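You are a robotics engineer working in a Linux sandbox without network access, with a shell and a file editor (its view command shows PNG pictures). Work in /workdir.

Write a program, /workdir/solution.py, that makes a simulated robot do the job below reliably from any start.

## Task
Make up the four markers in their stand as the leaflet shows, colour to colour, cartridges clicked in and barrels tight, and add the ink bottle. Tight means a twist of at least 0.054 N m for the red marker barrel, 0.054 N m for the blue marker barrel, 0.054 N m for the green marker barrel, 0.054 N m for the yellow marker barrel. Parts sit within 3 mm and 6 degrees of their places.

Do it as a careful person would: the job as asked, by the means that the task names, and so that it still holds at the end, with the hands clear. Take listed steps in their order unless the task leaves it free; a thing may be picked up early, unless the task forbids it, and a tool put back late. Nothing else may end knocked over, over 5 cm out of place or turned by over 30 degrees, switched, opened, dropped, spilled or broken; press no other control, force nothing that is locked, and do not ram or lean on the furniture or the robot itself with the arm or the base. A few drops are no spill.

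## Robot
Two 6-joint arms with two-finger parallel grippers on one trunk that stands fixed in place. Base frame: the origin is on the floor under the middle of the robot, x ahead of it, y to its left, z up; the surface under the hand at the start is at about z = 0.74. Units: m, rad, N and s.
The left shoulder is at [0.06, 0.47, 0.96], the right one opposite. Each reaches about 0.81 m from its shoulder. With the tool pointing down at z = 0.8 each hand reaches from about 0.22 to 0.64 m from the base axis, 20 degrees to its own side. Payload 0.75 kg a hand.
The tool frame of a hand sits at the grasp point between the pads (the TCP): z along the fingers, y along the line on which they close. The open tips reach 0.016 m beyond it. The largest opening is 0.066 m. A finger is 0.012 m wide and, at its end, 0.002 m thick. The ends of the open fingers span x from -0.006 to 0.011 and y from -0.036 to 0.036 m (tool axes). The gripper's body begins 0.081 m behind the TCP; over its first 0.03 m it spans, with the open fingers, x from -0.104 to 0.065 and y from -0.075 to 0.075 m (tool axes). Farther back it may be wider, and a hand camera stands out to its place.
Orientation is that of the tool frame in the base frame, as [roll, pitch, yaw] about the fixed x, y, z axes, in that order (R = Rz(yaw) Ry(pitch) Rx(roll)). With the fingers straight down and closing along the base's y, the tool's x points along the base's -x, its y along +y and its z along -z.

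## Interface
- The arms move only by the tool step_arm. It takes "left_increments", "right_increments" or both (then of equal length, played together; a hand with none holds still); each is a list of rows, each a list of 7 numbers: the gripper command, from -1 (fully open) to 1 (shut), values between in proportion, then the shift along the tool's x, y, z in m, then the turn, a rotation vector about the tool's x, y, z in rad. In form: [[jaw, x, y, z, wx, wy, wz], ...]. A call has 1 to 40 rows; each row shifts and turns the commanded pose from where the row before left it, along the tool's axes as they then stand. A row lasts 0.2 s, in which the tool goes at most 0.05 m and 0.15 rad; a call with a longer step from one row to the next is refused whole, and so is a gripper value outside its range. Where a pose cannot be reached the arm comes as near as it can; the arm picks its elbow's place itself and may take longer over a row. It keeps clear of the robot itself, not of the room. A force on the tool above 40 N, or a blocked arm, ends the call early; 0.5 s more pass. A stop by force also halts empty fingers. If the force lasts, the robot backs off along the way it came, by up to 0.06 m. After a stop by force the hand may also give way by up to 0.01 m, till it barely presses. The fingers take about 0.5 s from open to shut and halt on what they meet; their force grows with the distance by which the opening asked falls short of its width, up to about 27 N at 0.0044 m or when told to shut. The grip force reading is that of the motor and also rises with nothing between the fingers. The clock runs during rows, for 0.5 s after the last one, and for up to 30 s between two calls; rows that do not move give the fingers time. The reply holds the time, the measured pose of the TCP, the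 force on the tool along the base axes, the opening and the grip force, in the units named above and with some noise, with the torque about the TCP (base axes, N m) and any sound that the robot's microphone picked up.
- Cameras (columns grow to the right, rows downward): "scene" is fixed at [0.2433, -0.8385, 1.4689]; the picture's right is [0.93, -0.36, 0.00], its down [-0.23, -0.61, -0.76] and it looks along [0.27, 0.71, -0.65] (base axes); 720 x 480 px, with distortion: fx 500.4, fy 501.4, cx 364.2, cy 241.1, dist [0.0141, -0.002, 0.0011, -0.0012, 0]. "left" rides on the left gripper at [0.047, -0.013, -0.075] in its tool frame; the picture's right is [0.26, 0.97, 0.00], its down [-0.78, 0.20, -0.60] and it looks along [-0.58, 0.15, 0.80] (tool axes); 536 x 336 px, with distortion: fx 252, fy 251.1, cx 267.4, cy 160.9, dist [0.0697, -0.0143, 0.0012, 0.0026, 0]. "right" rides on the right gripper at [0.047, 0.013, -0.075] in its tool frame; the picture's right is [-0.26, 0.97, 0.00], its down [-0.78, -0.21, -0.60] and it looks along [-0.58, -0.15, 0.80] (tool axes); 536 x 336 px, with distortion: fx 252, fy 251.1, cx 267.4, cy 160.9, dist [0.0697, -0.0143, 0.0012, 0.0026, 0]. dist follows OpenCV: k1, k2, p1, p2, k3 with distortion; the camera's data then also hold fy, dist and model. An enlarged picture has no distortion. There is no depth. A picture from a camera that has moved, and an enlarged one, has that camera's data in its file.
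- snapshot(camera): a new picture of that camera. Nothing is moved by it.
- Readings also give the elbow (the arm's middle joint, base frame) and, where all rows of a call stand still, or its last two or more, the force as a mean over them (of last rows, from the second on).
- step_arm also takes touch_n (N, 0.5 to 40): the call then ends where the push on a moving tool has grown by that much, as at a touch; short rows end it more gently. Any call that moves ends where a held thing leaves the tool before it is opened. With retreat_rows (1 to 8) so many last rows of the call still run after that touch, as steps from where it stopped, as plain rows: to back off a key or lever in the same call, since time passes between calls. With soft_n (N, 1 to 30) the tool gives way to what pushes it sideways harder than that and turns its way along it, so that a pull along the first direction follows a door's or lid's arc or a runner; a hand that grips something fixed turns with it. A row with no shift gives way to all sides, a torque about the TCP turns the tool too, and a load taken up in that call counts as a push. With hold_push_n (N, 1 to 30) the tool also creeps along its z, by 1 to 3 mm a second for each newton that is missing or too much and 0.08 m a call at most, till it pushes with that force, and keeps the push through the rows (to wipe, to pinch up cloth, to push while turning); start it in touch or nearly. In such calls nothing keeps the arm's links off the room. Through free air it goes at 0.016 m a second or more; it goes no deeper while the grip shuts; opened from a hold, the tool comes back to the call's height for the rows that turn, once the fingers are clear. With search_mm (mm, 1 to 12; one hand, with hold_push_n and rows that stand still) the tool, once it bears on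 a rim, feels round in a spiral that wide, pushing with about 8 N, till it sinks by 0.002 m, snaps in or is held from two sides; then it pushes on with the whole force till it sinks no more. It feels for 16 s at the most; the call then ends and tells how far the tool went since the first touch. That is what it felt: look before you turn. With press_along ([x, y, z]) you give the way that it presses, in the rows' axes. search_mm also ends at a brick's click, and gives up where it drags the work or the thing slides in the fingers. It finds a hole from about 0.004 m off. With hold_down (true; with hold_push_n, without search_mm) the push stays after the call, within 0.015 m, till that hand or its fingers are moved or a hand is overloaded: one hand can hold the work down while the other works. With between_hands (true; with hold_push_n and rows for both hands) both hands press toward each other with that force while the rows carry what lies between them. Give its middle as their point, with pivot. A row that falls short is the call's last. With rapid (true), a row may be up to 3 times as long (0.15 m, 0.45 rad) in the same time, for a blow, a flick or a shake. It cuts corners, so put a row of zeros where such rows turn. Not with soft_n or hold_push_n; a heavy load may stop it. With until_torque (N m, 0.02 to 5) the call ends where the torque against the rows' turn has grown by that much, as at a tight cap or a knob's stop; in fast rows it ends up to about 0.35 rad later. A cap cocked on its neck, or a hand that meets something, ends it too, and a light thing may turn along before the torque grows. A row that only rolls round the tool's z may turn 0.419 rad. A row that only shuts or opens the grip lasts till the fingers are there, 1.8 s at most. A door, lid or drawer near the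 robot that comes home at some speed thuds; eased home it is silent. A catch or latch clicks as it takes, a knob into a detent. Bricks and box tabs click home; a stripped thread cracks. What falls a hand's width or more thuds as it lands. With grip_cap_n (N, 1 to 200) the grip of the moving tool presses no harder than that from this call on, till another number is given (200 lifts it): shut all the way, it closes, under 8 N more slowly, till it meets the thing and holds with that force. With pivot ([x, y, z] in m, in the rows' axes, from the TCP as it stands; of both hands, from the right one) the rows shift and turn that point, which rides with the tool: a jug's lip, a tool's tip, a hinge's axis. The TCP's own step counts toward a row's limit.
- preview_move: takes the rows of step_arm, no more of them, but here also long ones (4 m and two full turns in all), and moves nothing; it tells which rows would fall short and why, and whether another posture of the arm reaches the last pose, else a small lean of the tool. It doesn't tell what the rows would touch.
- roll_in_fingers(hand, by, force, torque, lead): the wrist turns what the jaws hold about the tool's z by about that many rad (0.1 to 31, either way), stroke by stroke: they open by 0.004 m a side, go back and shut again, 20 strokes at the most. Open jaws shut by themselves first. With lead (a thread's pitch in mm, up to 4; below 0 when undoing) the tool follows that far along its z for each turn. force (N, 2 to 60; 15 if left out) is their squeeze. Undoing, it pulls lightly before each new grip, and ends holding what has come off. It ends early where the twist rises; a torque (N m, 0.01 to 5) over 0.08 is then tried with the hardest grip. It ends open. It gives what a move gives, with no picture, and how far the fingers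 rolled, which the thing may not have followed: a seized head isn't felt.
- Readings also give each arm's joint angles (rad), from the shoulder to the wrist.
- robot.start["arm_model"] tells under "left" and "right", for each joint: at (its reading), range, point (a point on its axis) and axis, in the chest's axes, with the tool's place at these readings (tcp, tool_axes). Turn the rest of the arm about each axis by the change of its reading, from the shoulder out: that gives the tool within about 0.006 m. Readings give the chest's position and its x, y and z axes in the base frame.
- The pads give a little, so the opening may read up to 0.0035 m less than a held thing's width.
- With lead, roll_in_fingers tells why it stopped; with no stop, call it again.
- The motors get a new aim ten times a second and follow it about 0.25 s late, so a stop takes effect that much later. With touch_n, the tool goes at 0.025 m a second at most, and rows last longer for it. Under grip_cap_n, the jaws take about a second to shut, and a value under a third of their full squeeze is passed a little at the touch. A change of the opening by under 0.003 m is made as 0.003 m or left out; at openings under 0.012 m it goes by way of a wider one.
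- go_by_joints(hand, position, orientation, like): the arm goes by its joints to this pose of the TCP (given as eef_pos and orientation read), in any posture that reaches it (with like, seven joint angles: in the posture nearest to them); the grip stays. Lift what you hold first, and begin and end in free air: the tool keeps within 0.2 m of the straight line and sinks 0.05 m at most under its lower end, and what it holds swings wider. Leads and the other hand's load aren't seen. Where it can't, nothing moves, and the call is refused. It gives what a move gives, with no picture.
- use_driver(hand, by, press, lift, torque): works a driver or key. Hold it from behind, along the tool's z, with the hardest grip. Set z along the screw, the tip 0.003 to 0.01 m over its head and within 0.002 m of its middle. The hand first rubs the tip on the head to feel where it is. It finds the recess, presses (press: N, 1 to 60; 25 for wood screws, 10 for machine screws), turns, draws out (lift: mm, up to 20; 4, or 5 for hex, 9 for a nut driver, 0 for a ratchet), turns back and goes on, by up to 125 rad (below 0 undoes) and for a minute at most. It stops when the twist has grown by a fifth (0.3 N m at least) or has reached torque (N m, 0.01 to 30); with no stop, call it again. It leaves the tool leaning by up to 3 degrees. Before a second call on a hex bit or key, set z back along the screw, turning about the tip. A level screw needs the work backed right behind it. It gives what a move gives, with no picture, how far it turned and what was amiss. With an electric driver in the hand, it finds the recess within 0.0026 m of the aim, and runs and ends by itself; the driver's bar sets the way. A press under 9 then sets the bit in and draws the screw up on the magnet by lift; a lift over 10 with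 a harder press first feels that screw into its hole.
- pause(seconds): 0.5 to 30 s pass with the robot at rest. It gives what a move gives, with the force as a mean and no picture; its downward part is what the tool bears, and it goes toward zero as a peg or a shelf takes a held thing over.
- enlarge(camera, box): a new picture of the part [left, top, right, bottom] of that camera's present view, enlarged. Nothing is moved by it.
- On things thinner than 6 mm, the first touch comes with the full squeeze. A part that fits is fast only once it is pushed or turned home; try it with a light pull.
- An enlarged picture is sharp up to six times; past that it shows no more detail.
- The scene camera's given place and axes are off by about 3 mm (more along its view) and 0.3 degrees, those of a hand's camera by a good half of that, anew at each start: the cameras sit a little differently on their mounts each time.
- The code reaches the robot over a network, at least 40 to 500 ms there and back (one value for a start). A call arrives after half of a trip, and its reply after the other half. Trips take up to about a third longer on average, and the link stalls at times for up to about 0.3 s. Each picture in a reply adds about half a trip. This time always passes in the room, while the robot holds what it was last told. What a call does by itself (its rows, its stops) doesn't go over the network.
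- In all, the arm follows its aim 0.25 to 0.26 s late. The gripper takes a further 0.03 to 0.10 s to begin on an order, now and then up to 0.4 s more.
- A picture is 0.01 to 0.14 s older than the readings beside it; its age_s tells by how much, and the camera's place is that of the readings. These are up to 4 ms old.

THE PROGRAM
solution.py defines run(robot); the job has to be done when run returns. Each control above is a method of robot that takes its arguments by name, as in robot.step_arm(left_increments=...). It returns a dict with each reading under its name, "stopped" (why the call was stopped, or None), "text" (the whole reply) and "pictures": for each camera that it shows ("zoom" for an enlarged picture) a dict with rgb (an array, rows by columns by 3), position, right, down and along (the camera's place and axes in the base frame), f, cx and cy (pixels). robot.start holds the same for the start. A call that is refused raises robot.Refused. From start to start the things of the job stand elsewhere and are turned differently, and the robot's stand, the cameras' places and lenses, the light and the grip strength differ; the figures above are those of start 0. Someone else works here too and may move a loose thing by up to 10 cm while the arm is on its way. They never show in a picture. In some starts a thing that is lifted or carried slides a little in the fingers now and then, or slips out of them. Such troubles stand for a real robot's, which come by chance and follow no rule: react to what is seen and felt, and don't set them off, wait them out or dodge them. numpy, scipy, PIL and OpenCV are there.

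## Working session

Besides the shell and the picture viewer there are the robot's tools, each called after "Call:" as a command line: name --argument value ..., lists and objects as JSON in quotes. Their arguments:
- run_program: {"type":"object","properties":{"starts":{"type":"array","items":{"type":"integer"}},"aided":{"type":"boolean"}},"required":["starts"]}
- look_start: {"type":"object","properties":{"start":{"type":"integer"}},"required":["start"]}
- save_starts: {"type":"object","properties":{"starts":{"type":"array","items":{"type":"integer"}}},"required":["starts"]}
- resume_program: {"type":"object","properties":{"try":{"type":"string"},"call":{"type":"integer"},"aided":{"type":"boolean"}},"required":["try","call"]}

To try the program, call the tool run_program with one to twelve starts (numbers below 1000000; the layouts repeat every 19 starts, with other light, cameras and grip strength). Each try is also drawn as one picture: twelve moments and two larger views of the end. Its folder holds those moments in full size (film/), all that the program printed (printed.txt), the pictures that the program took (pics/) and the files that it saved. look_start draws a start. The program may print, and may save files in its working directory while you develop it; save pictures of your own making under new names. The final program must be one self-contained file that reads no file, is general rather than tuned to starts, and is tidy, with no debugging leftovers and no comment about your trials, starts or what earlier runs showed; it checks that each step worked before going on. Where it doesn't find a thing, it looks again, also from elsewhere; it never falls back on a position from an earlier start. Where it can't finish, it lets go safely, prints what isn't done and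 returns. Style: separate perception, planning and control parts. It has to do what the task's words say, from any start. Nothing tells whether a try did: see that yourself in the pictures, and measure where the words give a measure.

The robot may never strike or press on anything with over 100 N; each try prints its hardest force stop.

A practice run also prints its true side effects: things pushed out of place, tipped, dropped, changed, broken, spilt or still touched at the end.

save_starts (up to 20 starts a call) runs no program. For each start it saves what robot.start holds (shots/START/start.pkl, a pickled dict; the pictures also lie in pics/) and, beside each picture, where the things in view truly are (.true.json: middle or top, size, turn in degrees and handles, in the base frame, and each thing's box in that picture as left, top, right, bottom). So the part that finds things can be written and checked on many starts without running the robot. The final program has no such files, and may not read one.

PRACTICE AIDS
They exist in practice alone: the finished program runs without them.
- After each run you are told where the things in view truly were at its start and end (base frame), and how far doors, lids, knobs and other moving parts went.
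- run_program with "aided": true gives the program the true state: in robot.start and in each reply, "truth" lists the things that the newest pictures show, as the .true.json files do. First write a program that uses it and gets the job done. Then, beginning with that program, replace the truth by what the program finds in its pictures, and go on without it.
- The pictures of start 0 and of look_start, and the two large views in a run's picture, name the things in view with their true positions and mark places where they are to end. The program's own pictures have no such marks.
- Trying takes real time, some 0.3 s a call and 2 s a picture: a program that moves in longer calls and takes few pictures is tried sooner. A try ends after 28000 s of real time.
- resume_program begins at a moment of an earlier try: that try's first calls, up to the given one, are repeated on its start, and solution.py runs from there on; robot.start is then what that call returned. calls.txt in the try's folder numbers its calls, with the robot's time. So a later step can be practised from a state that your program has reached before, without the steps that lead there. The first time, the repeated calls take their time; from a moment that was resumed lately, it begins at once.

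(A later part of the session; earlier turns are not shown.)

```bash
cd /workdir; cat src/b_edges.py src/c_shapes.py
```

```text
# ======================================================================
# Perception: colours and the fitting of outlines to pictures
# ======================================================================

COLOURS = ("red", "blue", "green", "yellow")
# hue (degrees in the log-chroma plane), hue tolerance, saturation from .. to
HUES = {"red": (0, 28, 0.30, 0.55), "blue": (130, 30, 0.33, 0.48), "green": (214, 32, 0.20, 0.40),
        "yellow": (278, 15, 0.28, 0.45), "wood": (308, 20, 0.10, 0.19),
        "pale wood": (308, 26, 0.04, 0.11), "mat": (137, 32, 0.07, 0.13)}


def ramp(x, low, high):
    return np.clip((x - low) / (high - low), 0, 1)


def chroma(rgb):
    logs = np.log(rgb + 8.0)
    return logs[..., 0] - logs[..., 1], logs[..., 2] - logs[..., 1]


def likeness(rgb, name, white):
    """How well (0 to 1) picture colours match a named material; `white` is the table's colour."""
    light = (rgb / white).max(-1)
    if name == "dark":
        return 1 - ramp(light, 0.30, 0.48)
    a, b = chroma(rgb)
    a0, b0 = chroma(white)
    a, b = a - a0, b - b0
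    saturation = np.hypot(a, b)
    if name == "white":
        return (1 - ramp(saturation, 0.15, 0.30)) * ramp(light, 0.12, 0.24)
    hue, tolerance, low, high = HUES[name]
    off = np.abs(wrap(np.degrees(np.arctan2(b, a)) - hue, 360))
    score = (1 - ramp(off, 0.7 * tolerance, 1.3 * tolerance)) * ramp(saturation, low, high) * ramp(light, 0.05, 0.10)
    if name == "mat":
        score = score * (1 - ramp(saturation, 0.36, 0.48))
    if "wood" in name:
        score = score * (1 - ramp(saturation, 0.75, 0.95))
    return score


def white_of(view):
    """Colour of the table top: the commonest bright, nearly grey colour that isn't the mats' blue."""
    rgb = cv2.blur(view.rgb, (5, 5))[::3, ::3].reshape(-1, 3)
    a, b = chroma(rgb)
    grey = (np.hypot(a, b) < 0.25) & (b - a < 0.17) & (rgb.max(1) < 252) & (rgb.mean(1) > 70)
    if grey.sum() < 50:
        return np.full(3, 240.0)
    rgb = rgb[grey]
    light = rgb.mean(1)
    return np.median(rgb[light >= np.percentile(light, 65)], axis=0)


class Outline:
    """Points on a thing's edges: direction of the edge, the way to its inner side, and that side's material."""

    def __init__(self):
        self.parts = []

    def add(self, points, tangents, inward, material, weight=1.0, tag=""):
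        points = np.asarray(points, float).reshape(-1, 3)
        if len(points):
            count = len(points)
            self.parts.append((points, np.broadcast_to(tangents, points.shape), np.broadcast_to(inward, points.shape),
                               np.full(count, material, object), np.full(count, weight), np.full(count, tag, object)))

    def add_line(self, a, b, inward, material, spacing, weight=1.0, tag=""):
        a, b = np.asarray(a, float), np.asarray(b, float)
        count = max(2, int(round(norm(b - a) / spacing)))
        along = (np.arange(count)[:, None] + 0.5) / count
        self.add(a + along * (b - a), unit(b - a), inward, material, weight, tag)

    def arrays(self):
        if not self.parts:
            return [np.zeros((0, 3))] * 3 + [np.zeros(0, object), np.zeros(0), np.zeros(0, object)]
        return [np.concatenate(column) for column in zip(*self.parts)]


def find_edges(view, pixels, normals, materials, reach):
    """Offset along each outward normal to the likeliest edge with that material inside, and its quality."""
    step, gap = 0.5, 5
    offsets = np.arange(-reach - 5, reach + 5.01, step)
    line = pixels[:, None] + offsets[None, :, None] * normals[:, None]
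    side = np.column_stack([-normals[:, 1], normals[:, 0]])[:, None]
    profile = sum(view.sample(line + k * side) for k in (-1.0, 0.0, 1.0)) / 3
    slope = np.linalg.norm(ndimage.gaussian_filter1d(profile, 1.8, axis=1, order=1), axis=-1) / step
    smooth = ndimage.gaussian_filter1d(profile, 1.0, axis=1)
    inner, outer = np.roll(smooth, gap, axis=1), np.roll(smooth, -gap, axis=1)
    contrast = np.linalg.norm(inner - outer, axis=-1) / (0.5 * np.linalg.norm(inner + outer, axis=-1) + 30)
    match, sharp = np.zeros(slope.shape), ramp(contrast, 0.04, 0.22)
    for name in set(materials):
        rows = materials == name
        if name == "shade":
            match[rows] = ramp(outer[rows].sum(-1) / (inner[rows].sum(-1) + 20), 1.1, 1.6)
        elif name == "crease":
            match[rows] = ramp(np.sum(unit(inner[rows]) * unit(outer[rows]), -1), 0.95, 0.98)
            sharp[rows] = ramp(contrast[rows], 0.02, 0.08)
        elif name == "white":
            match[rows] = 0.6 * likeness(inner[rows], name, view.white)
        else:
            match[rows] = likeness(inner[rows], name, view.white) * (1 - 0.9 * likeness(outer[rows], name, view.white))
    peak = (slope >= np.roll(slope, 1, axis=1)) & (slope > np.roll(slope, -1, axis=1)) & (np.abs(offsets) <= reach)
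    quality = peak * match * sharp * (view.sample(line, view.hidden) < 0.5)
    best = np.argmax(quality * np.exp(-0.5 * (offsets / reach) ** 2) * slope ** 0.3, axis=1)
    best = np.clip(best, 1, len(offsets) - 2)
    rows = np.arange(len(pixels))
    before, at, after = slope[rows, best - 1], slope[rows, best], slope[rows, best + 1]
    fraction = np.clip(0.5 * (before - after) / np.minimum(before - 2 * at + after, -1e-6), -0.5, 0.5)
    return offsets[best] + step * fraction, quality[rows, best]


class Fit:
    """A fitted pose and its covariance, with the outline's points that were tried and the count and share found."""

    def __init__(self, T, covariance, tried=0, count=0, support=0.0, rms=9.0):
        self.T, self.covariance, self.tried, self.count, self.rms = T, covariance, tried, count, rms
        self.support = self.score = support


def measure_outline(view, shape, T, reach):
    """Match a shape, posed in the view's outer frame, against the picture's edges."""
    C = inv(view.frame) @ T
    points, tangents, inward, materials, weights, tags = shape(inv(C)[:3, 3]).arrays()
    seen = apply(C, points)
    pixels = view.project(seen)
    keep = view.inside(pixels, 3) & (seen[:, 2] > 0.015)
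    if len(points):
        keep &= view.sample(pixels, view.hidden) < 0.5
    if keep.sum() < 4:
        return None
    points, pixels, seen = points[keep], pixels[keep], seen[keep]
    along = unit(view.project(seen + 1e-4 * tangents[keep] @ C[:3, :3].T) - pixels)
    normals = np.column_stack([-along[:, 1], along[:, 0]])
    inner = view.project(seen + 1e-4 * inward[keep] @ C[:3, :3].T) - pixels
    normals *= -np.sign(np.sum(normals * inner, 1, keepdims=True) + 1e-12)
    offsets, quality = find_edges(view, pixels, normals, materials[keep], reach)
    return {"points": points, "pixels": pixels, "normals": normals, "offsets": offsets, "quality": quality,
            "weights": weights[keep], "tags": tags[keep]}


def fit_outline(views, shape, T, spread, reaches=(12, 6, 3, 2), prior=None):
    """Refine a pose so that the shape's outline lies on the pictures' edges.

    `shape(eye)` gives the outline seen from `eye`; `spread` is the prior's deviation along and about the shape's axes.
    """
    prior = T if prior is None else prior
    information = np.diag(1 / np.square(spread))
    result = Fit(T, np.diag(np.square(spread)))
    for reach in reaches:
        found = [(v, m) for v in views for m in [measure_outline(v, shape, T, reach)] if m is not None]
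        if not found:
            break

        def distances(X):
            return np.concatenate([np.sum((v.pixels(apply(X, m["points"])) - m["pixels"]) * m["normals"], 1)
                                   for v, m in found])

        offsets, quality, weights = (np.concatenate([m[key] for _, m in found])
                                     for key in ("offsets", "quality", "weights"))
        J = np.column_stack([distances(T @ twist(1e-5 * axis)) / 1e-5 for axis in np.eye(6)])
        step = np.zeros(6)
        from_prior = untwist(inv(prior) @ T)
        for scale in np.geomspace(reach, max(0.2 * reach, 0.6), 6):
            residual = offsets - J @ step
            w = weights * quality / (1 + (residual / scale) ** 2) ** 2 / max(scale, 1.0) ** 2
            H = J.T @ (J * w[:, None]) + information
            step = np.linalg.solve(H, J.T @ (w * offsets) - information @ from_prior)
        T = T @ twist(step)
        residual = offsets - J @ step
        good = (quality > 0.2) & (np.abs(residual) < 1.5)
        rms = math.sqrt(np.mean(residual[good] ** 2)) if good.any() else 9.0
        result = Fit(T, np.linalg.inv(H), len(good), int(good.sum()), float(np.sum(weights * good) / np.sum(weights)), rms)
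    return result


# ======================================================================
# Perception: the shapes of the things
# ======================================================================

STAND_HALF = (0.138, 0.045)
STAND_HEIGHT = 0.040
SOCKET_X = dict(zip(COLOURS, (-0.104, -0.052, 0.0, 0.052)))
SOCKET_APOTHEM = 0.0086
RECESS_X, RECESS_RADIUS = 0.106, 0.0188
LABEL_Y, LABEL_HALF = -0.029, (0.016, 0.008)


def stand_outline(eye, filled=()):
    """The stand, origin in the middle of its top, x from the red socket to the bottle's recess."""
    outline = Outline()
    for colour, x in SOCKET_X.items():
        centre = np.array([x, LABEL_Y, 0.0002])
        for sign in (-1, 1):
            middle = centre + sign * EY * LABEL_HALF[1]
            outline.add_line(middle - EX * 0.013, middle + EX * 0.013, -sign * EY, colour, 0.002, tag=f"label y{sign}")
            middle = centre + sign * EX * LABEL_HALF[0]
            outline.add_line(middle - EY * 0.005, middle + EY * 0.005, -sign * EX, colour, 0.001, tag=f"label x{sign}")
        if colour not in filled:
            for k in range(6):
                out = flat(math.pi / 6 + k * math.pi / 3)
                middle, half = np.array([x, 0, -0.0004]) + out * SOCKET_APOTHEM, np.cross(EZ, out) * 0.0035
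                outline.add_line(middle - half, middle + half, -out, "shade", 0.002, 0.3, tag=f"socket{k}")
    if "bottle" not in filled:
        out = ring(30)
        outline.add([RECESS_X, 0, -0.0004] + out * RECESS_RADIUS, np.cross(EZ, out), -out, "shade", 0.3, tag="recess")
    for axis, other, half, length in ((EX, EY, *STAND_HALF), (EY, EX, *STAND_HALF[::-1])):
        for sign in (-1, 1):
            out, run = sign * axis, other * (length - 0.006)
            if eye @ out < half:
                middle = out * (half - 0.0005) - EZ * 0.0003
                outline.add_line(middle - run, middle + run, -out, "wood", 0.004, tag=f"rim{out[:2]}")
            elif eye @ out > half + 0.15 * eye[2]:
                middle = out * half - EZ * 0.0345
                outline.add_line(middle - run, middle + run, EZ, "wood", 0.006, 0.3, tag=f"foot{out[:2]}")
    return outline


class Turned:
    """A part that is round or six-sided about its z axis, which points up once it is in place.

    Each row of the profile (in mm, from the bottom's middle round to the top's) holds the height, the radius, the
    number of sides (0 if round) and the material from there to the next row; "own" is the part's colour.
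    """

    def __init__(self, kind, profile, bore=0.0):
        self.kind, self.bore = kind, bore
        self.z, self.r = (np.array([row[k] for row in profile]) / 1000 for k in (0, 1))
        self.sides, self.materials = ([row[k] for row in profile] for k in (2, 3))
        self.length, self.radius = self.z.max(), self.r.max()
        self.normals = unit(np.column_stack([np.diff(self.z), -np.diff(self.r)]))
        outer = self.r / np.where(self.sides, math.cos(math.pi / 6), 1)
        self.cylinders = np.array([[self.z[k], self.z[k + 1], max(outer[k:k + 2])]
                                   for k in range(len(profile) - 1) if self.z[k + 1] - self.z[k] > 0.0005])

    def contains(self, points):
        z = points[..., 2]
        row = np.clip(np.searchsorted(self.z, z) - 1, 0, len(self.z) - 1)
        angle = np.arctan2(points[..., 1], points[..., 0])
        out = np.hypot(points[..., 0], points[..., 1])
        out = out * np.where(np.array(self.sides)[row], np.cos(angle % (math.pi / 3) - math.pi / 6), 1)
        return (z > 0) & (z < self.length) & (out < np.interp(z, self.z, self.r) - 0.0002)

    def hull(self, margin=0.0):
        """Points all round the part."""
        return np.vstack([ring(8) * (radius + margin) + EZ * z for low, high, radius in self.cylinders
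                          for z in np.linspace(low - margin, high + margin, int((high - low) / 0.008) + 2)])

    def outline(self, eye, colour=None, span=(-1.0, 1.0), outline=None):
        """The visible silhouette and colour boundaries between two heights."""
        found = Outline()
        materials = [colour if material == "own" else material for material in self.materials]
        for k in range(len(self.normals)):
            self.add_flanks(found, eye, k, materials[k])
            if k and self.r[k] > 0.002:
                self.add_rim(found, eye, k, materials[k - 1], materials[k])
        if self.bore and eye[2] > self.length + 0.5 * norm(eye[:2]):
            out = ring(20)
            found.add(out * self.bore + EZ * (self.length - 0.0003), np.cross(EZ, out), -out, "shade", 0.5, "bore")
        columns = found.arrays()
        points = columns[0]
        sight = points[:, None] + unit(eye - points)[:, None] * np.linspace(0.001, 0.03, 16)[:, None]
        keep = ~self.contains(sight).any(1) & (points[:, 2] >= span[0]) & (points[:, 2] <= span[1])
        outline = Outline() if outline is None else outline
        outline.parts.append([column[keep] for column in columns])
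        return outline

    def add_flanks(self, outline, eye, k, material):
        (z0, z1), (r0, r1), (across, up) = self.z[k:k + 2], self.r[k:k + 2], self.normals[k]
        if z1 - z0 < 0.003 or material is None:
            return
        if self.sides[k]:
            facing = across * (ring(6, math.pi / 6) @ eye - r0) + up * (eye[2] - z0) > 0
            outs = ring(6)[facing != np.roll(facing, 1)] / math.cos(math.pi / 6)
            for out in ring(6)[facing & np.roll(facing, 1)] / math.cos(math.pi / 6):
                outline.add_line(out * r0 + EZ * z0, out * r1 + EZ * z1, np.cross(EZ, out), "crease", 0.003, 0.7, "crease")
        else:
            cosine = (r0 - up / across * (eye[2] - z0)) / (norm(eye[:2]) + 1e-9)
            outs = [flat(heading(eye) + sign * math.acos(cosine)) for sign in (-1, 1) if abs(cosine) < 0.95]
        for out in outs:
            outline.add_line(out * r0 + EZ * z0, out * r1 + EZ * z1, -out, material, 0.0015, tag=f"flank{k}")

    def add_rim(self, outline, eye, k, below, above):
        out = ring(36, math.pi / 36)
        face = ring(6, math.pi / 6).repeat(6, axis=0) if self.sides[k] else out
        points = out * (self.r[k] / np.sum(out * face, 1))[:, None] + EZ * self.z[k]
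        seen = [np.sum((face * across + EZ * up) * (eye - points), 1) > 0 for across, up in self.normals[k - 1:k + 1]]
        for side, material, other, sign in ((0, below, above, -1), (1, above, below, 1)):
            if material is not None:
                boundary = other == "white" and material != "white"
                pick = seen[side] & (~seen[1 - side] | boundary)
                across, up = self.normals[k - 1 + side]
                outline.add(points[pick], np.cross(EZ, face[pick]), sign * (EZ * across - face[pick] * up), material,
                            min(1.0, self.r[k] / 0.008), f"rim{k}")


NIB = Turned("nib unit", [
    (0, 0, 0, "own"), (0, 0.75, 0, "own"), (6.5, 2.5, 0, "own"), (8, 2.5, 0, "white"), (8, 2.9, 0, "white"),
    (14.5, 5.0, 0, "white"), (18, 5.0, 0, "own"), (18, 6.9, 6, "own"), (19.4, 8.2, 6, "own"), (42, 8.2, 6, "own"),
    (42, 7.0, 0, "white"), (50.9, 7.0, 0, "white"), (50.9, 0, 0, None)], bore=0.0055)
CARTRIDGE = Turned("ink cartridge", [
    (0, 0, 0, "own"), (0, 3.8, 0, "own"), (1, 4.7, 0, "own"), (61, 4.7, 0, "own"), (62, 3.8, 0, "own"), (62, 0, 0, None)])
BARREL = Turned("marker barrel", [
    (0, 0, 0, "own"), (0, 9.4, 0, "own"), (61.8, 9.5, 0, "white"), (68.2, 9.5, 0, "own"), (80.7, 9.5, 0, "own"),
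    (82, 8.2, 0, "own"), (82, 0, 0, None)])
BOTTLE = Turned("ink bottle", [
    (0, 0, 0, "dark"), (0, 16.5, 0, "dark"), (1.5, 17.8, 0, "dark"), (40, 17.8, 0, "dark"), (44, 15.8, 0, "dark"),
    (48.5, 10.6, 0, "white"), (62, 10.6, 0, "white"), (63, 10, 0, "white"), (63, 0, 0, None)])
COLLAR = Turned("collar", [
    (0, 0, 0, "pale wood"), (0, 10, 0, "pale wood"), (19, 10, 0, "pale wood"), (19, 0, 0, None)], bore=0.0056)

BOARD_HALF, BOARD_HEIGHT = (0.16, 0.13), 0.008


def board_outline(eye):
    """The blue top of a parts board, origin in its middle."""
    outline = Outline()
    for axis, other, half, length in ((EX, EY, *BOARD_HALF), (EY, EX, *BOARD_HALF[::-1])):
        for out in (axis, -axis):
            outline.add_line(out * half - other * length, out * half + other * length, -out, "mat", 0.008, tag=f"{out[:2]}")
    return outline


TIP_Z, TIP_X = 0.0174, (-0.0017, 0.0080)
PAD = np.array([0.003, 0.0, 0.013])   # the point of the tool at which things are pinched
FINGER_SPREAD = {"camera side": 0.205, "far side": 0.36, "back": 0.42, "pad": 0.10}


def finger_outline(eye, opening):
    """The straight edges at the ends of the two fingers, in the tool frame."""
    outline = Outline()
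    for side in (-1, 1):
        near = np.array([TIP_X[1], side * opening / 2, TIP_Z + 0.0002])
        far = np.array([TIP_X[0], side * opening / 2, TIP_Z - 0.0002])
        if side * eye[1] < opening / 2 - 0.004:
            outline.add_line(near + 0.15 * (far - near), near + 0.85 * (far - near), side * EY, "shade", 0.0008)
            run = unit([-FINGER_SPREAD["far side"], side * FINGER_SPREAD["pad"], -1])
            outline.add_line(far + run * 0.003, far + run * 0.04, side * EY, "shade", 0.002)
        run = unit([FINGER_SPREAD["camera side"], side * FINGER_SPREAD["back"], -1])
        start = near + side * EY * 0.0019
        outline.add_line(start + run * 0.002, start + run * 0.022, -EX, "shade", 0.001)
    return outline


def finger_corners(opening, side, length=0.05):
    """Corners of the wedge that one finger's last part fills."""
    corners = []
    for h in (0.0, length):
        for x in (TIP_X[0] - FINGER_SPREAD["far side"] * h, TIP_X[1] + FINGER_SPREAD["camera side"] * h):
            for y in (FINGER_SPREAD["pad"] * h, 0.002 + FINGER_SPREAD["back"] * h):
                corners.append([x, side * (opening / 2 + y), TIP_Z - h])
    return np.array(corners)


def finger_mask(view, tool, opening):
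    """Pixels that the fingers of the hand at `tool` cover in a picture, with a small rim."""
    mask = np.zeros(view.rgb.shape[:2], np.uint8)
    for side in (-1, 1):
        knuckle = [[x, side * (opening / 2 + y), z] for x, z in ((0.031, -0.050), (0.024, -0.037), (0.0, -0.037),
                   (-0.025, -0.07), (0.01, -0.07)) for y in (0.006, 0.033)]
        for corners in (finger_corners(opening, side, 0.07), np.array(knuckle)):
            pixels = np.clip(view.pixels(apply(tool, corners)), -4000, 4000)
            cv2.fillConvexPoly(mask, cv2.convexHull(np.round(pixels).astype(np.int32)), 1)
    rim = 2 * int(2 + view.focal[0] / 250) + 1
    return cv2.dilate(mask, np.ones((rim, rim), np.uint8)).astype(np.float32)
```

```bash
cd /workdir; cat src/d_find.py src/e_calib.py
```

```text
# ======================================================================
# Perception: finding the things in pictures
# ======================================================================

TABLE_Z = 0.740
STAND_TOP = TABLE_Z + STAND_HEIGHT
BOARD_TOP = TABLE_Z + BOARD_HEIGHT
LOOSE = np.array([0.05, 0.05, 0.05, 0.3, 0.3, 0.3])


def material_map(view, material):
    if material not in view.maps:
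        view.maps[material] = likeness(cv2.GaussianBlur(view.rgb, (0, 0), 0.7), material, view.white) * (1 - view.hidden)
    return view.maps[material]


def patches(view, material, least=5):
    """Pixel lists of the connected patches of a material, the largest first."""
    mask = material_map(view, material) > 0.5
    count, labels, stats, _ = cv2.connectedComponentsWithStats(mask.astype(np.uint8))
    order = [k for k in np.argsort(-stats[:, cv2.CC_STAT_AREA]) if k and stats[k, cv2.CC_STAT_AREA] >= least]
    return [np.argwhere(labels == k)[:, ::-1].astype(float) for k in order[:12]]


def surface_score(view, points, material):
    """Mean likeness of the picture to a material at some points; those out of sight count as unlike."""
    pixels = view.pixels(points)
    return float(np.mean(view.sample(pixels, material_map(view, material)) * view.inside(pixels)))


def find_stand(view, filled=()):
    """The stand's best fit in a picture, found by its row of coloured labels, or None."""
    eye = view.frame[:3, 3]
    spots = {colour: [view.on_plane(patch.mean(0), STAND_TOP) for patch in patches(view, colour)] for colour in COLOURS}
    wood = np.array([[x, y, 0] for x in np.linspace(-0.13, 0.13, 6) for y in (-0.012, 0.03)])
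    guesses = []
    for first, second in itertools.combinations(COLOURS, 2):
        for a, b in itertools.product(spots[first], spots[second]):
            scale = (SOCKET_X[second] - SOCKET_X[first]) / (norm(b - a) + 1e-9)
            if 0.75 < scale < 1.35:
                T = pose(rot(EZ * heading(b - a)), eye + (a - eye) * scale) @ shift(-SOCKET_X[first], -LABEL_Y)
                score = sum(surface_score(view, apply(T, [[x, LABEL_Y, 0]]), colour) for colour, x in SOCKET_X.items())
                guesses.append((score * surface_score(view, apply(T, wood), "wood"), T))
    guesses.sort(key=lambda guess: -guess[0])
    fits = [fit_outline([view], lambda e: stand_outline(e, filled), T, LOOSE, (12, 8, 5, 3, 2))
            for score, T in guesses[:3] if score > 0.5]
    fits = [fit for fit in fits if fit.support > 0.5 and fit.count > 80 and fit.T[2, 2] > 0.95]
    return max(fits, key=lambda fit: fit.support * fit.count, default=None)


def hiding(view, things):
    """The view with the pixels of some things, each a shape and its pose, marked as hidden."""
    view = copy.copy(view)
    view.hidden, view.maps = view.hidden.copy(), {}
    for shape, T in things:
        points = apply(inv(view.frame) @ T, shape.hull(0.0007))
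        if points[:, 2].min() > 0.01:
            pixels = np.clip(view.project(points), -4000, 4000)
            cv2.fillConvexPoly(view.hidden, cv2.convexHull(np.round(pixels).astype(np.int32)), 1.0)
    return view


def lying(centre, azimuth, shape):
    """Pose of a part that lies with its middle at `centre` and its top end toward an azimuth."""
    up = flat(azimuth)
    return pose(np.column_stack([np.cross(EZ, up), EZ, up]), centre - up * shape.length / 2)


def slide_outline(view, outline, T, reach, normal=EZ):
    """Slide a posed outline over the picture to where its materials lie inside it and not outside.

    Returns the score (up to 1) and the pose, moved in the plane of the given normal.
    """
    points, tangents, inward, materials, weights, _ = outline.arrays()
    if not len(points):
        return 0.0, T
    points, origin = apply(T, points), T[:3, 3]
    pixels = view.pixels(points)
    along = unit(view.pixels(points + 1e-4 * tangents @ T[:3, :3].T) - pixels)
    normals = np.column_stack([-along[:, 1], along[:, 0]])
    normals *= np.sign(np.sum(normals * (view.pixels(points + 1e-4 * inward @ T[:3, :3].T) - pixels), 1))[:, None]
    per_metre = view.focal[0] / norm(origin - view.frame[:3, 3])
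    steps = np.arange(-reach, reach + 1e-6, 0.0015) * per_metre
    slides = np.stack(np.meshgrid(steps, steps), -1).reshape(-1, 1, 2)
    weights = weights * np.where(materials == "white", 0.3, 1.0) * (materials != "crease")
    score = np.zeros(len(slides))
    for material in set(materials) - {"shade", "crease"}:
        rows, image = materials == material, material_map(view, material)
        for sign in (1, -1):
            probes = slides + pixels[rows] + sign * max(0.0014 * per_metre, 1.8) * normals[rows]
            score += sign * (view.sample(probes, image) * view.inside(probes)) @ weights[rows]
    best = np.argmax(score)
    middle = points.mean(0)
    move = view.on_plane(view.pixels(middle) + slides[best, 0], middle @ normal, normal) - middle
    return score[best] / (np.sum(weights) + 1e-9), pose(p=move) @ T


def resting_poses(shape, view, pixel, floors):
    """The ways a part may stand or lie on the given floors so that its coloured middle shows at a pixel."""
    middle = 0.6 * shape.length if shape in (NIB, CARTRIDGE) else 0.45 * shape.length
    for floor in floors:
        yield pose(p=view.on_plane(pixel, floor + middle) - EZ * middle)
        if shape is not COLLAR:
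            centre = view.on_plane(pixel, floor + shape.radius)
            for azimuth in np.arange(24) * math.pi / 12:
                yield lying(centre - flat(azimuth) * (middle - shape.length / 2), azimuth, shape)


def seen_span(shape, T):
    """The heights of a loose part that show: a standing cartridge has its foot in a collar."""
    return (COLLAR.length + 0.002 if shape is CARTRIDGE and T[2, 2] > 0.8 else -1.0), 1.0


def fit_part(views, shape, colour, T, spread=(0.004, 0.003, 0.1), reach=0.004, span=None):
    """Fit a part near a pose; `spread` gives the doubt of its level place, of its height and of its lean."""
    span = seen_span(shape, T) if span is None else span
    pixels = reach * max(view.focal[0] / norm(view.frame[:3, 3] - T[:3, 3]) for view in views)
    shifts = np.sqrt(np.square(T[:3, :3]).T @ np.square([spread[0], spread[0], spread[1]]))
    return fit_outline(views, lambda eye: shape.outline(eye, colour, span), T, [*shifts, *[spread[2]] * 3],
                       np.maximum(np.array([1.0, 0.5, 0.25, 0.0]) * pixels, [4, 3, 3, 2]))


def find_parts(view, shape, colour, floors, allowed):
    """Fits of all parts of one kind and colour in a picture, the best first.

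    `floors(point)` gives the heights that a part seen there may rest on, `allowed(point)` whether it may be there.
    """
    material = {BOTTLE: "dark", COLLAR: "pale wood"}.get(shape, colour)
    eye, fits = view.frame[:3, 3], []
    for patch in patches(view, material):
        pixel = patch.mean(0)
        place = view.on_plane(pixel, BOARD_TOP + shape.radius)
        area = len(patch) * (norm(place - eye) / view.focal[0]) ** 2 / (2 * shape.radius * shape.length)
        if not (0.08 < area < 5 and allowed(place)):
            continue
        guesses = sorted((slide_outline(view, shape.outline(apply(inv(T), eye), colour, seen_span(shape, T)), T, 0.015)
                          for T in resting_poses(shape, view, pixel, floors(place))), key=lambda guess: -guess[0])
        for score, T in guesses[:3]:
            if score > max(0.3, 0.75 * guesses[0][0]):
                fit = fit_part([view], shape, colour, T, (0.01, 0.004, 0.12))
                fit.score = score * fit.support
                if fit.support > 0.45 and fit.count > 15:
                    fits.append(fit)
    distinct = []
    for fit in sorted(fits, key=lambda fit: -fit.score):
        middle = EZ * shape.length / 2
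        if all(norm(apply(fit.T, middle) - apply(other.T, middle)) > 0.015 for other in distinct):
            distinct.append(fit)
    return distinct


def agreed_parts(views, shape, colour, floors, allowed):
    """Fits of one kind of part from several pictures, scored by how well all the pictures bear each of them out."""
    fits = sorted((fit for view in views for fit in find_parts(view, shape, colour, floors, allowed)),
                  key=lambda fit: -fit.score)[:6]
    for fit in fits:
        checks = [fit_part([view], shape, colour, fit.T, (0.002, 0.001, 0.03), 0.003) for view in views]
        seen = [check.support for check in checks if check.tried > 0.6 * fit.tried]
        fit.score *= np.mean(seen + [0.5])
    return sorted(fits, key=lambda fit: -fit.score)


def find_collars(view, on_board):
    """Poses of the wooden collars that stand on the boards."""
    fits = find_parts(view, COLLAR, None, lambda point: [BOARD_TOP], on_board)
    return [pose(p=fit.T[:3, 3]) for fit in fits if fit.score > 0.3]


def find_held(view, shape, colour, grasp):
    """The best fit of a part that the fingers should hold in a given grasp, though it may have slid or rolled."""
    eye, guesses = view.frame[:3, 3], []
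    for lean in (0.0, -0.12, 0.12, -0.25, 0.25, -0.4, 0.4):
        T = view.tool @ pose(p=PAD) @ pose(rot(EY * lean)) @ pose(p=-PAD) @ grasp
        normal = unit(np.cross(T[:3, 2], view.tool[:3, 1]))
        score, T = slide_outline(view, shape.outline(apply(inv(T), eye), colour), T, 0.015,
                                 normal * np.sign(normal @ (eye - T[:3, 3])))
        guesses.append((score - 0.1 * abs(lean), T))
    guesses.sort(key=lambda guess: -guess[0])
    rolls = np.radians([0, 15, 30, 45] if shape is NIB else [0])
    fits = [fit_part([view], shape, colour, turned(T, roll), (0.003, 0.003, 0.1), 0.003, (-1, 1))
            for _, T in guesses[:2] for roll in rolls]
    return max(fits, key=lambda fit: fit.support - 0.1 * fit.rms)


def find_board(views, side):
    """The best fit of the parts board on one side (1 for left), or None."""
    points = np.vstack([np.zeros((0, 3))] + [view.on_plane(patch[::7], BOARD_TOP) for view in views
                                             for patch in patches(view, "mat", 400)])
    points = points[(np.abs(points[:, 0] - 0.46) < 0.3) & (np.abs(points[:, 1] - side * 0.35) < 0.45)]
    if len(points) < 100:
        return None
    cells = np.zeros((90, 120), np.float32)
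    corner = np.array([0.01, side * 0.35 - 0.6, BOARD_TOP])
    cells[tuple(((points - corner)[:, :2] / 0.01).astype(int).T)] = 1
    guesses = []
    for yaw in np.radians(np.arange(-40, 41, 5)):
        grid = np.abs((np.stack(np.mgrid[-22:23, -22:23], -1) * 0.01) @ rot(EZ * yaw)[:2, :2])
        score = cv2.filter2D(cells, -1, np.all(grid < BOARD_HALF, -1).astype(np.float32), borderType=cv2.BORDER_CONSTANT)
        middle = np.argwhere(score > score.max() - 0.5).mean(0)
        guesses.append((score.max(), pose(rot(EZ * yaw), corner + np.append(middle + 0.5, 0) * 0.01)))
    fits = [fit_outline(views, board_outline, T, [0.03, 0.03, 0.003, 0.01, 0.01, 0.15], (20, 10, 5, 3))
            for _, T in sorted(guesses, key=lambda guess: -guess[0])[:3]]
    best = max(fits, key=lambda fit: fit.count)
    return best if best.support > 0.35 else None


# ======================================================================
# Perception: the arms' errors, from sightings of the stand
# ======================================================================


def stand_pose(place):
    return pose(rot(EZ * place[2]), [place[0], place[1], STAND_TOP])


def place_of(T):
    return np.array([T[0, 3], T[1, 3], heading(T[:3, 0])])


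class Sighting:
    """The stand as one hand saw it: its pose in the tool frame, and how far to trust that."""

    def __init__(self, kinematics, view, fit):
        self.kin, self.joints = kinematics, view.joints
        self.seen = inv(view.tool) @ fit.T
        lever = np.eye(6)
        lever[:3, 3:] = np.cross(inv(self.seen)[:3, 3], np.eye(3)).T
        wobble = lever @ np.diag(np.square([0.0003] * 3 + [0.002] * 3)) @ lever.T
        floor = np.diag(np.square([0.0003] * 3 + [0.004, 0.002, 0.001]))
        self.whiten = np.linalg.inv(np.linalg.cholesky(2 * fit.covariance + wobble + floor))

    def stand(self):
        return self.kin.forward(self.joints) @ self.seen

    def misfit(self, place):
        return self.whiten @ untwist(inv(self.stand()) @ stand_pose(place))


ERROR_SPREAD = np.array([0.015] * 3 + [0.05] * 3 + [0.004] * 3 + [0.008] * 3 + [0.0015] * 3 + [0.004] * 3)


def calibrate(groups):
    """Set the arms' errors so that in each group of sightings the stand lies level at one place; returns the places."""
    arms = list({id(s.kin): s.kin for group in groups for s in group}.values())
    count = len(ERROR_SPREAD) * len(arms)

    def residuals(x):
        errors = x[:count].reshape(len(arms), -1)
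        for kin, error in zip(arms, errors):
            kin.set_errors(error.copy())
        return np.concatenate([s.misfit(place) for group, place in zip(groups, x[count:].reshape(-1, 3)) for s in group]
                              + list(errors / ERROR_SPREAD))

    x = np.concatenate([kin.errors for kin in arms] + [place_of(group[-1].stand()) for group in groups])
    x = least_squares(residuals, x, loss="soft_l1", f_scale=2.0, x_scale=0.01, max_nfev=15, ftol=1e-3).x
    residuals(x)
    return x[count:].reshape(-1, 3)


def camera_mount(views, given_mount):
    """The camera's true pose on the hand, from where the wide open fingers show in its pictures."""
    local = [copy.copy(view) for view in views]
    for view in local:
        view.frame, view.hidden = given_mount, np.zeros_like(view.hidden)
    fit = fit_outline(local, lambda eye: finger_outline(eye, FULL_OPENING), np.eye(4), [0.002] * 3 + [0.003] * 3,
                      (10, 6, 3, 2))
    return inv(fit.T) @ given_mount
```

```bash
cd /workdir; cat exp/base2.py exp/e13.py exp/e14.py exp/e15.py; cat tools/dev.py tools/sim.py tools/m.py tools/lay.py tools/t11.py
```

```text
import pickle
np.set_printoptions(precision=4,suppress=True,linewidth=200)
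_Link=Link
class Link(_Link):
    def __init__(s,robot): super().__init__(robot);s.truth={};s.n=0;s.note(robot.start);s.views=[]
    def note(s,r):
        for t in (r.get('truth') or []): s.truth[t['name']]=t
    def call(s,n,**k):
        r=super().call(n,**k);s.note(r)
        s.n+=1
        for key in r:
            if 'reach' in key or 'sound' in key or 'stopped in' in key or 'hear' in key: print('   !',key,r[key])
        return r
def mm(T): return (untwist(T)*[1000,1000,1000,57.3,57.3,57.3]).round(1)
def show(a,tag,goal=None):
    T=a.tool
    print(tag,a.link.state['time_s'],T[:3,3],'' if goal is None else ('err',((T[:3,3]-goal[:3,3])*1000).round(1).tolist(),round(float(np.degrees(norm(rotvec(T[:3,:3].T@goal[:3,:3])))),2)),'lag',((a.aim-a.read_joints()-a.friction(a.joints)[0])*1000).round(0),'F',a.reading('force'),a.reading('ft_torque'),'w',a.opening,a.reading('gripper_force'))
def keep(k,tag,v,**x):
    w=copy.copy(v);w.rgb=w.rgb.astype(np.uint8);w.maps={};w.hidden=None if w.hidden is None else w.hidden.astype(np.uint8)
    k.views.append((tag,w.__dict__,x));pickle.dump(k.views[-1],open(f'view_{len(k.views):03d}_{tag}.pkl','wb'))
def camera_over(a,target,R,d,px=(0,-.25)):
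    axis=R@a.mount[:3,:3]@unit([px[0],px[1],1])
    return pose(R,target-d*axis-R@a.mount[:3,3])
def setup(robot):
    k=K_[0]=Link(robot)
    A={h:Arm(k,h,Kinematics(robot.start['arm_model'][h],np.array([0,0,.96]))) for h in('left','right')}
    return k,A
def park(a):
    s=np.sign(a.kin.shoulder[1]);a.swing(a.kin.inverse(pose(pointing(0),[.33,s*.42,1.0])))
def calib(k,a,S,n=7,seed=0):
    rng=np.random.default_rng(seed);G=[];V=[];C=[]
    for i in range(3000):
        az=heading(S[:3,3]-a.kin.shoulder)
        R=pointing(az+rng.uniform(-1.2,1.2),rng.uniform(0,.7),rng.uniform(-2.5,2.5))
        T=camera_over(a,S[:3,3],R,rng.uniform(.2,.36));q=a.kin.inverse(T,.15)
        if q is None or T[2,3]<.88 or T[0,3]>.52 or abs(q[3])>1.7 or (T@a.mount)[2,3]-.78<.6*norm((T@a.mount-S)[:3,3]): continue
        C.append(q)
    C=np.array(C);pick=[C[np.argmin(np.abs(C-a.joints).max(1))]]
    while len(pick)<n: pick.append(C[np.argmax(np.min([np.linalg.norm((C-p)*[2,2,2,1,1,.7],axis=1) for p in pick],0))])
    while pick:
        q=pick.pop(int(np.argmin([np.abs(p-a.joints).max() for p in pick])))
        a.swing(q);v=a.look();V.append(v)
    a.mount=camera_mount(V,a.given_mount);a.white=np.median([v.white for v in V],0)
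    for v in V:
        v.frame=v.tool@a.mount;v.white=a.white;v.maps={};f=find_stand(v)
        if f: G.append(Sighting(a.kin,v,f))
        else: keep(k,'nostand',v)
    print(a.name,len(C),'mount',mm(inv(a.given_mount)@a.mount),'white',a.white)
    return G
def prepare(robot,hands='LR'):
    k,A=setup(robot);L,R=A['left'],A['right']
    t=k.truth['marker stand'];S=stand_pose([*t['centre'][:2],np.radians(t['yaw'])]);G=[]
    park(L)
    if 'R' in hands: G+=calib(k,R,S)
    park(R)
    if 'L' in hands: G+=calib(k,L,S);park(L)
    P=calibrate([G]);print('stand',P,'true',place_of(S),[round(norm(s.misfit(P[0]))/2.45,1) for s in G])
    for a in(L,R): print(np.degrees(a.kin.errors[:6]).round(1),(a.kin.errors[6:]*1000).round(1))
    return k,L,R,stand_pose(P[0])
def eye_at(a,target,az,elev,d,roll=0.,px=(0,-.3)):
    """tool pose whose camera looks at target along azimuth az, elev below horizontal"""
    want=flat(az)*math.cos(elev)-EZ*math.sin(elev);R0=pointing(az,0,roll)
    R=turn_between(R0@a.mount[:3,:3]@unit([px[0],px[1],1]),want)@R0
    return camera_over(a,np.array(target),R,d,px)
def true_pose(t,K):
    c=np.array(t['centre'])
    if t['tilt']>45:
        z=-flat(np.radians(t['yaw']+90));x=np.cross(EZ,z);return pose(np.column_stack([x,np.cross(z,x),z]),c-z*K.length/2)
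    return pose(rot(EZ*np.radians(t['yaw'])),c-EZ*K.length/2)
def true_scene(k,S):
    sc=Scene();sc.stand=S
    for p in sc.parts.values():
        if p.name in k.truth: p.T=true_pose(k.truth[p.name],p.shape)
    return sc
def tru(k,n): t=k.truth.get(n);return t and (t['centre'],t['yaw'],t['tilt'])
def save(k,tag,*st):
    r,s=k.robot,k.state;k.robot=k.state=None;V=k.views;k.views=[]
    ids={id(x):n for n,x in dict(NIB=NIB,CARTRIDGE=CARTRIDGE,BARREL=BARREL,BOTTLE=BOTTLE,COLLAR=COLLAR).items()}
    class P(pickle.Pickler):
        def persistent_id(s,o):
            if isinstance(o,type) and o.__name__ in globals() and globals()[o.__name__] is o: return o.__name__
            return ids.get(id(o))
    P(open(f'state_{tag}.pkl','wb')).dump((k,*st));k.robot,k.state,k.views=r,s,V;print('SAVED',tag,'call',k.n,k.state['time_s'])
def restore(robot,f):
    class U(pickle.Unpickler):
        def persistent_load(s,n): return globals()[n]
    st=U(open(f,'rb')).load();st[0].robot=robot;st[0].state=robot.start;K_[0]=st[0];return st
K_=[None];QUIET=set()
def dbg(tag,a,b=None,c=None,part=None):
    k=K_[0]
    if tag in QUIET: return
    if isinstance(a,Arm):
        T=a.tool;print(' ',tag,k.n,'' if b is None else ((T[:3,3]-b[:3,3])*1000).round(1),'lag',((a.aim-a.joints-a.friction(a.joints)[0])*1000).round(0),'F',a.reading('force'),'w',a.opening)
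    elif isinstance(a,View):
        keep(k,tag,a,T=b and b.T,kind=part and part.shape.kind,colour=part and part.colour,prior=c)
        print(' ',tag,k.n,f'v{len(k.views)}',b and (mm(inv(c)@b.T).tolist(),round(b.support,2),b.count),tru(k,part.name) if part else '')
    else: print(' ',tag,k.n,a,b if b is not None else '')
def stock(H,sc,views,parts):
    C=sorted(((f,p) for p in parts for f in agreed_parts(views,p.shape,p.colour,sc.floors_near,sc.in_work_area)),key=lambda x:-x[0].score)
    for p in parts: p.T=None
    for f,p in C:
        m=apply(f.T,EZ*p.shape.length/2)
        if p.T is None and f.score>.2 and all(o.colour!=p.colour or o.T is None or norm(o.middle-m)>.03 for o in parts):
            p.T=f.T;print(p.name,round(f.score,2),((p.middle-K_[0].truth[p.name]['centre'])*1000).round(),end='; ')
    F=agreed_parts(views,COLLAR,None,lambda p:[BOARD_TOP],sc.in_work_area);sc.add_collars(F,.3);print([round(f.score,2) for f in F],[c.T[:3,3].round(3).tolist() for c in sc.collars])
def run(robot):
    k,L,R,S=prepare(robot);sc=Scene();sc.stand=S;sc.back=.68
    HL,HR=Hand(L,sc),Hand(R,sc);HL.park();HR.park()
    for H,by,kinds in((HL,.286,(NIB,CARTRIDGE)),(HR,-.385,(BARREL,BOTTLE))):
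        V=[]
        for x,y in((.36,-.06),(.36,.06),(.5,.06),(.5,-.06)):
            V.append(H.look_at(np.array([x,by+y,BOARD_TOP]),unlike=V));keep(k,'survey',V[-1])
        sc.boards[H.side]=find_board(V,H.side).T
        stock(H,sc,V,[p for p in sc.parts.values() if p.shape in kinds]);H.park()
    save(k,'survey',HL,HR,sc)
def rel(k,p):
    t=k.truth[p.name];s=k.truth['marker stand'];S=pose(rot(EZ*np.radians(s['yaw'])),np.array(s['centre'])+[0,0,.02])
    return ((apply(inv(S),t['centre'])-[SOCKET_X.get(p.colour,RECESS_X),0,p.shape.length/2])*1000).round(1).tolist(),round(wrap(t['yaw']-s['yaw'],60),1),t['tilt']
def run(robot):
    k,HL,HR,sc=restore(robot,'/workdir/runs/017_start10/state_survey.pkl');L=HL.arm;sc.collars=[]
    import glob
    for f in sorted(glob.glob('/workdir/runs/017_start10/view_00[1-4]*')):
        v=View.__new__(View);v.__dict__.update(pickle.load(open(f,'rb'))[1]);v.rgb=v.rgb.astype(np.float32);v.hidden=v.hidden.astype(np.float32);sc.add_collars(find_collars(v,sc.on_board))
    print([c.T[:3,3].round(3).tolist() for c in sc.collars])
    for i in range(4):
        W=[(best_transfer(L.kin,sc,p),p) for p in sc.parts.values() if p.shape is NIB and not p.in_stand];print([(p.colour,w and round(w[0],2)) for w,p in W])
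        W=[x for x in W if x[0]]
        if not W:
            W=[(best_restaging(L.kin,sc,p),p) for p in sc.parts.values() if p.shape is NIB and not p.in_stand]
            w,p=max([x for x in W if x[0]],key=lambda x:x[0][0]);L.grip(w[3]);HL.inspect(p,w[2]);w=best_restaging(L.kin,sc,p)
            HL.take(p,*w[1:4],.04);HL.put_down(w[4]);W=[(best_transfer(L.kin,sc,p),p)]
        w,p=max(W,key=lambda x:x[0][0]);L.grip(w[3]);HL.inspect(p,w[2]);w=best_transfer(L.kin,sc,p)
        HL.take(p,*w[1:],.04);turn=HL.approach_seat()
        goal=HL.align(turn,.033);print(rel(k,p));goal=raised(goal,-.02);L.glide(goal,.004);L.settle(goal,apply(HL.grasp,EZ*.018),(.0008,.0008,.002));dbg('low',L,goal);keep(k,'low',L.look());print(rel(k,p))
        goal=raised(goal,-.009);L.glide(goal,.003);dbg('down',L,goal);keep(k,'in',L.look());print(rel(k,p))
        HL.let_go();HL.withdraw(.04);keep(k,'out',L.look());print('END',rel(k,p))
        p.T=sc.seat(p);p.in_stand=True
    HL.park();save(k,'nibs',HL,HR,sc)
def run(robot):
    k,HL,HR,sc=restore(robot,'/workdir/runs/017_start10/state_survey.pkl');L=HL.arm
    import re
    first=True
    for (az,tilt,spin) in((0,0,0),(0,.9,0),(-.7,.9,0),(-1.4,.9,0),(0,.7,math.pi-.3)):
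        for y in(-.05,.1,.25):
            for z in(.79,.85,.95):
                T0=L.kin.nominal(L.aim);P=[pose(pointing(az,tilt,spin),[.42,y,.98]),pose(pointing(az,tilt,spin),[.42,y,z])]+[pose(pointing(az,tilt,spin),[x,y,z]) for x in np.arange(.40,.05,-.01)]
                rows=[]
                for T in P: rows.append([-1]+untwist(inv(T0)@T).tolist());T0=T
                r=robot.preview_move(left_increments=rows)
                m=re.search(r'row (\d+): the arm would meet',r['text'])
                if first: print(r['text'][:900]);first=False
                if m:
                    T=P[int(m[1])-1];pts=apply(T,hand_points(.066));i=pts[:,0].argmin();q=L.kin.inverse(T,-1)
                    print((az,tilt,round(spin)),y,z,'tcp',T[0,3].round(2),'rear',pts[i].round(2),'wrist',(T[:3,3]-T[:3,2]*L.kin.hand).round(2))
                else: print((az,tilt,round(spin)),y,z,'none',re.findall(r'row \d+: [a-z ]+',r['text'])[:1])
import sys,pickle,glob,os
sys.path.insert(0,'/workdir/tools')
from pic import load,last,Image
from mont import mont
from truth import truth
import numpy as np
np.set_printoptions(precision=4,suppress=True,linewidth=200)
for _f in sorted(glob.glob('/workdir/src/[a-z]_*.py')): exec(compile(open(_f).read(),_f,'exec'))
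def rpose(r,h): return pose(Rotation.from_euler('xyz',r[h+'_orientation']).as_matrix(),r[h+'_eef_pos'])
def rq(r,h): return np.array(r[h+'_joint angles'])[[0,1,3,4,5,6]]
def draw(view,shape,T,reach=3,scale=1):
    im=cv2.resize(view.rgb.astype(np.uint8),None,fx=scale,fy=scale,interpolation=cv2.INTER_CUBIC)
    m=measure_outline(view,shape,T,reach)
    if m is None: return im
    for p,n,o,q in zip(m['pixels'],m['normals'],m['offsets'],m['quality']):
        c=(0,255,0) if q>.2 and abs(o)<1 else (255,255,0) if q>.2 else (255,0,255)
        x=(p+.5)*scale-.5; cv2.circle(im,(int(round(x[0]*8)),int(round(x[1]*8))),6,c,-1,shift=3)
    return im
def groups(view,shape,T,reach=3,acc=None):
    m=measure_outline(view,shape,T,reach)
    mm=1000*np.linalg.norm(apply(inv(view.frame)@T,m['points']),axis=1)/view.focal[0]
    out={}
    for t in sorted(set(m['tags'])):
        k=(m['tags']==t)&(m['quality']>.2)
        if k.sum()>1:
            out[t]=round(float(np.median(m['offsets'][k]*mm[k])),2)
            if acc is not None: acc.setdefault(t,[]).append(out[t])
    return out
def getview(f):
    tag,d,x=pickle.load(open(f,'rb'));v=View.__new__(View);v.__dict__.update(d);v.rgb=v.rgb.astype(np.float32)
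    if v.hidden is not None: v.hidden=v.hidden.astype(np.float32)
    v.maps={};v.tag=tag;v.x=x;v.file=f;return v
def views(pat='',run=None):
    run=last() if run is None else (run if '/' in str(run) else glob.glob(f'/workdir/runs/{run}*')[0])
    return [getview(f) for f in sorted(glob.glob(f'{run}/view_*{pat}*.pkl'))]
def u8(v): return v.rgb.astype(np.uint8)
def rectify(v,o,u,w,ur,wr,k,grid=10,gamma=1):
    U,W=np.meshgrid(np.arange(ur[0],ur[1],1/k),np.arange(wr[1],wr[0],-1/k))
    P=np.asarray(o)+U[...,None]*np.asarray(u)/1000+W[...,None]*np.asarray(w)/1000
    im=(255*(v.sample(v.pixels(P))/255)**gamma).astype(np.uint8).copy();g=im.copy()
    for a in range(int(np.ceil(ur[0]/grid))*grid,ur[1],grid):
        x=int((a-ur[0])*k);cv2.line(g,(x,0),(x,9999),(255,0,255),1);cv2.putText(im,str(a),(x+1,10),0,.33,(255,0,255))
    for a in range(int(np.ceil(wr[0]/grid))*grid,wr[1],grid):
        y=int((wr[1]-a)*k);cv2.line(g,(0,y),(9999,y),(255,0,255),1);cv2.putText(im,str(a),(0,y-1),0,.33,(255,0,255))
    return cv2.addWeighted(im,.72,g,.28,0)
def mm(T): return (untwist(T)*[1000,1000,1000,57.3,57.3,57.3]).round(1)
exec(open('/workdir/exp/base2.py').read())
class _R: start=None
def state(run,tag): return restore(_R,glob.glob(f'/workdir/runs/{run}*/state_{tag}.pkl')[0])
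exec(open('/workdir/tools/dev.py').read())
import time
def layout(s):
    t=truth(s);st=pickle.load(open(f'/workdir/shots/{s}/start.pkl','rb'))
    K={h:Kinematics(st['arm_model'][h],np.array([0,0,.96])) for h in('left','right')}
    sc=Scene();S=t['marker stand'];sc.stand=stand_pose([*S['centre'][:2],np.radians(S['yaw'])])
    b=t['parts board L'];B=sc.boards[1]=pose(rot(EZ*np.radians(b['yaw']+90)),[*b['centre'][:2],BOARD_TOP])
    if 'parts board R' in t: b=t['parts board R'];sc.boards[-1]=pose(rot(EZ*np.radians(b['yaw']+90)),[*b['centre'][:2],BOARD_TOP])
    else:
        c=np.mean([t[f'{c} marker barrel']['centre'] for c in COLOURS if f'{c} marker barrel' in t],0);sc.boards[-1]=pose(p=[c[0]+.06,c[1]-.017,BOARD_TOP])
    sc.add_collars([B@shift(x,y) for x,y in[(-.111,-.083),(-.041,-.084),(-.111,.067),(-.04,.067),(.055,-.089),(.055,-.031),(.055,.027),(.055,.085)]])
    for p in sc.parts.values():
        if p.name in t: sc.rest(p,true_pose(t[p.name],p.shape))
    sc.back=B[0,3]+.16+.075;sc.front=round((B[0,3]-.215)/.05,0)*.05-.01
    return K['left'],K['right'],sc
if __name__=='__main__':
  for s in range(19):
    L,R,sc=layout(s);sc.stand=stand_pose([max(.38,sc.front+.08),-.08,.9]);log=[];t0=time.time()
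    for i in range(10):
        P=[p for p in sc.things() if p.shape is NIB and not p.in_stand]
        if not P: break
        w=best_of((w[0],p) for p in P for w in [best_transfer(L,sc,p)] if w)
        if w: p=w[1];p.T=sc.seat(p);p.in_stand=True;log.append(f'{p.colour} {w[0]:.1f}');continue
        w=best_of((w[0],p,w) for p in P for w in [best_restaging(L,sc,p)] if w)
        if not w: log.append('STUCK');break
        sc.rest(w[1],w[2][3]);log.append(f're-{w[1].colour} op{w[2][2]*1000:.0f}')
    print(s,log,round(time.time()-t0,1))
exec(open('/workdir/tools/dev.py').read())
V=views('',os.environ.get('RUN'));sel=[]
for a in sys.argv[1:]:
    sel+=[v for v in V if (a.isdigit() and int(v.file.split('view_')[1][:3])==int(a)) or v.tag==a]
sel=(sel or V)[:12];ims=[]
for v in sel:
    K={k.kind:k for k in(NIB,CARTRIDGE,BARREL,BOTTLE)}.get(v.x.get('kind'));T=v.x.get('T')
    im=u8(v) if T is None or os.environ.get('RAW') else draw(v,(lambda e:K.outline(e,v.x['colour'])) if K else stand_outline,T)
    ims.append(cv2.resize(im,(536,336),interpolation=cv2.INTER_AREA))
print([v.file.split('view_')[1][:-4] for v in sel]);mont(ims,'v/a.png',min(3,len(ims)),float(os.environ.get('SC',.9)))
exec(open('/workdir/tools/dev.py').read())
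SL,SR=np.array([.06,.47]),np.array([.06,-.47])
for s in range(19):
    t=truth(s);S=t['marker stand'];c=np.array(S['centre'][:2]);u=flat(np.radians(S['yaw']))[:2]
    P=[c+u*x for x in(-.104,-.052,0,.052,.106)]
    print(s,'stand',c,S['yaw'],'L',[round(norm(p-SL),2) for p in P],'R',[round(norm(p-SR),2) for p in P], 'boards',[t[k]['centre'][:2] for k in('parts board L','parts board R') if k in t])
    print('    nibs',[(t[k]['centre'][0],t[k]['centre'][1],int(t[k]['yaw'])) for c in COLOURS for k in [c+' nib unit'] if k in t],'cart',[t[k]['centre'][:2] for c in COLOURS for k in [c+' ink cartridge'] if k in t][:4])
exec(open('/workdir/tools/sim.py').read().split("if __name__")[0])
L,R,sc=layout(10)
for K,lean,h,roll in((NIB,90,.022,0),(NIB,90,.022,.52),(NIB,90,.026,0),(NIB,60,.022,0),(NIB,120,.026,0),(CARTRIDGE,50,.03,0),(CARTRIDGE,60,.03,0),(CARTRIDGE,40,.028,0),(BARREL,90,.04,0)):
  for sg in(1,-1):
    G=turned(grasp_pose(sg*math.radians(lean),h),roll);t0=time.time()
    M=meetings(K,G,2*K.radius);w=best_handover(L,R,sc,K,G,2*K.radius)
    print(K.kind,sg*lean,h,roll,len(M),[round(m[0],2) for m in M[:4]],w and (round(w[0],2),round(np.degrees(angle_between(w[2][:3,2],-EZ))),L.inverse(w[1]).round(1),R.inverse(w[1]@G@inv(w[2])).round(1)),round(time.time()-t0,1))
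```

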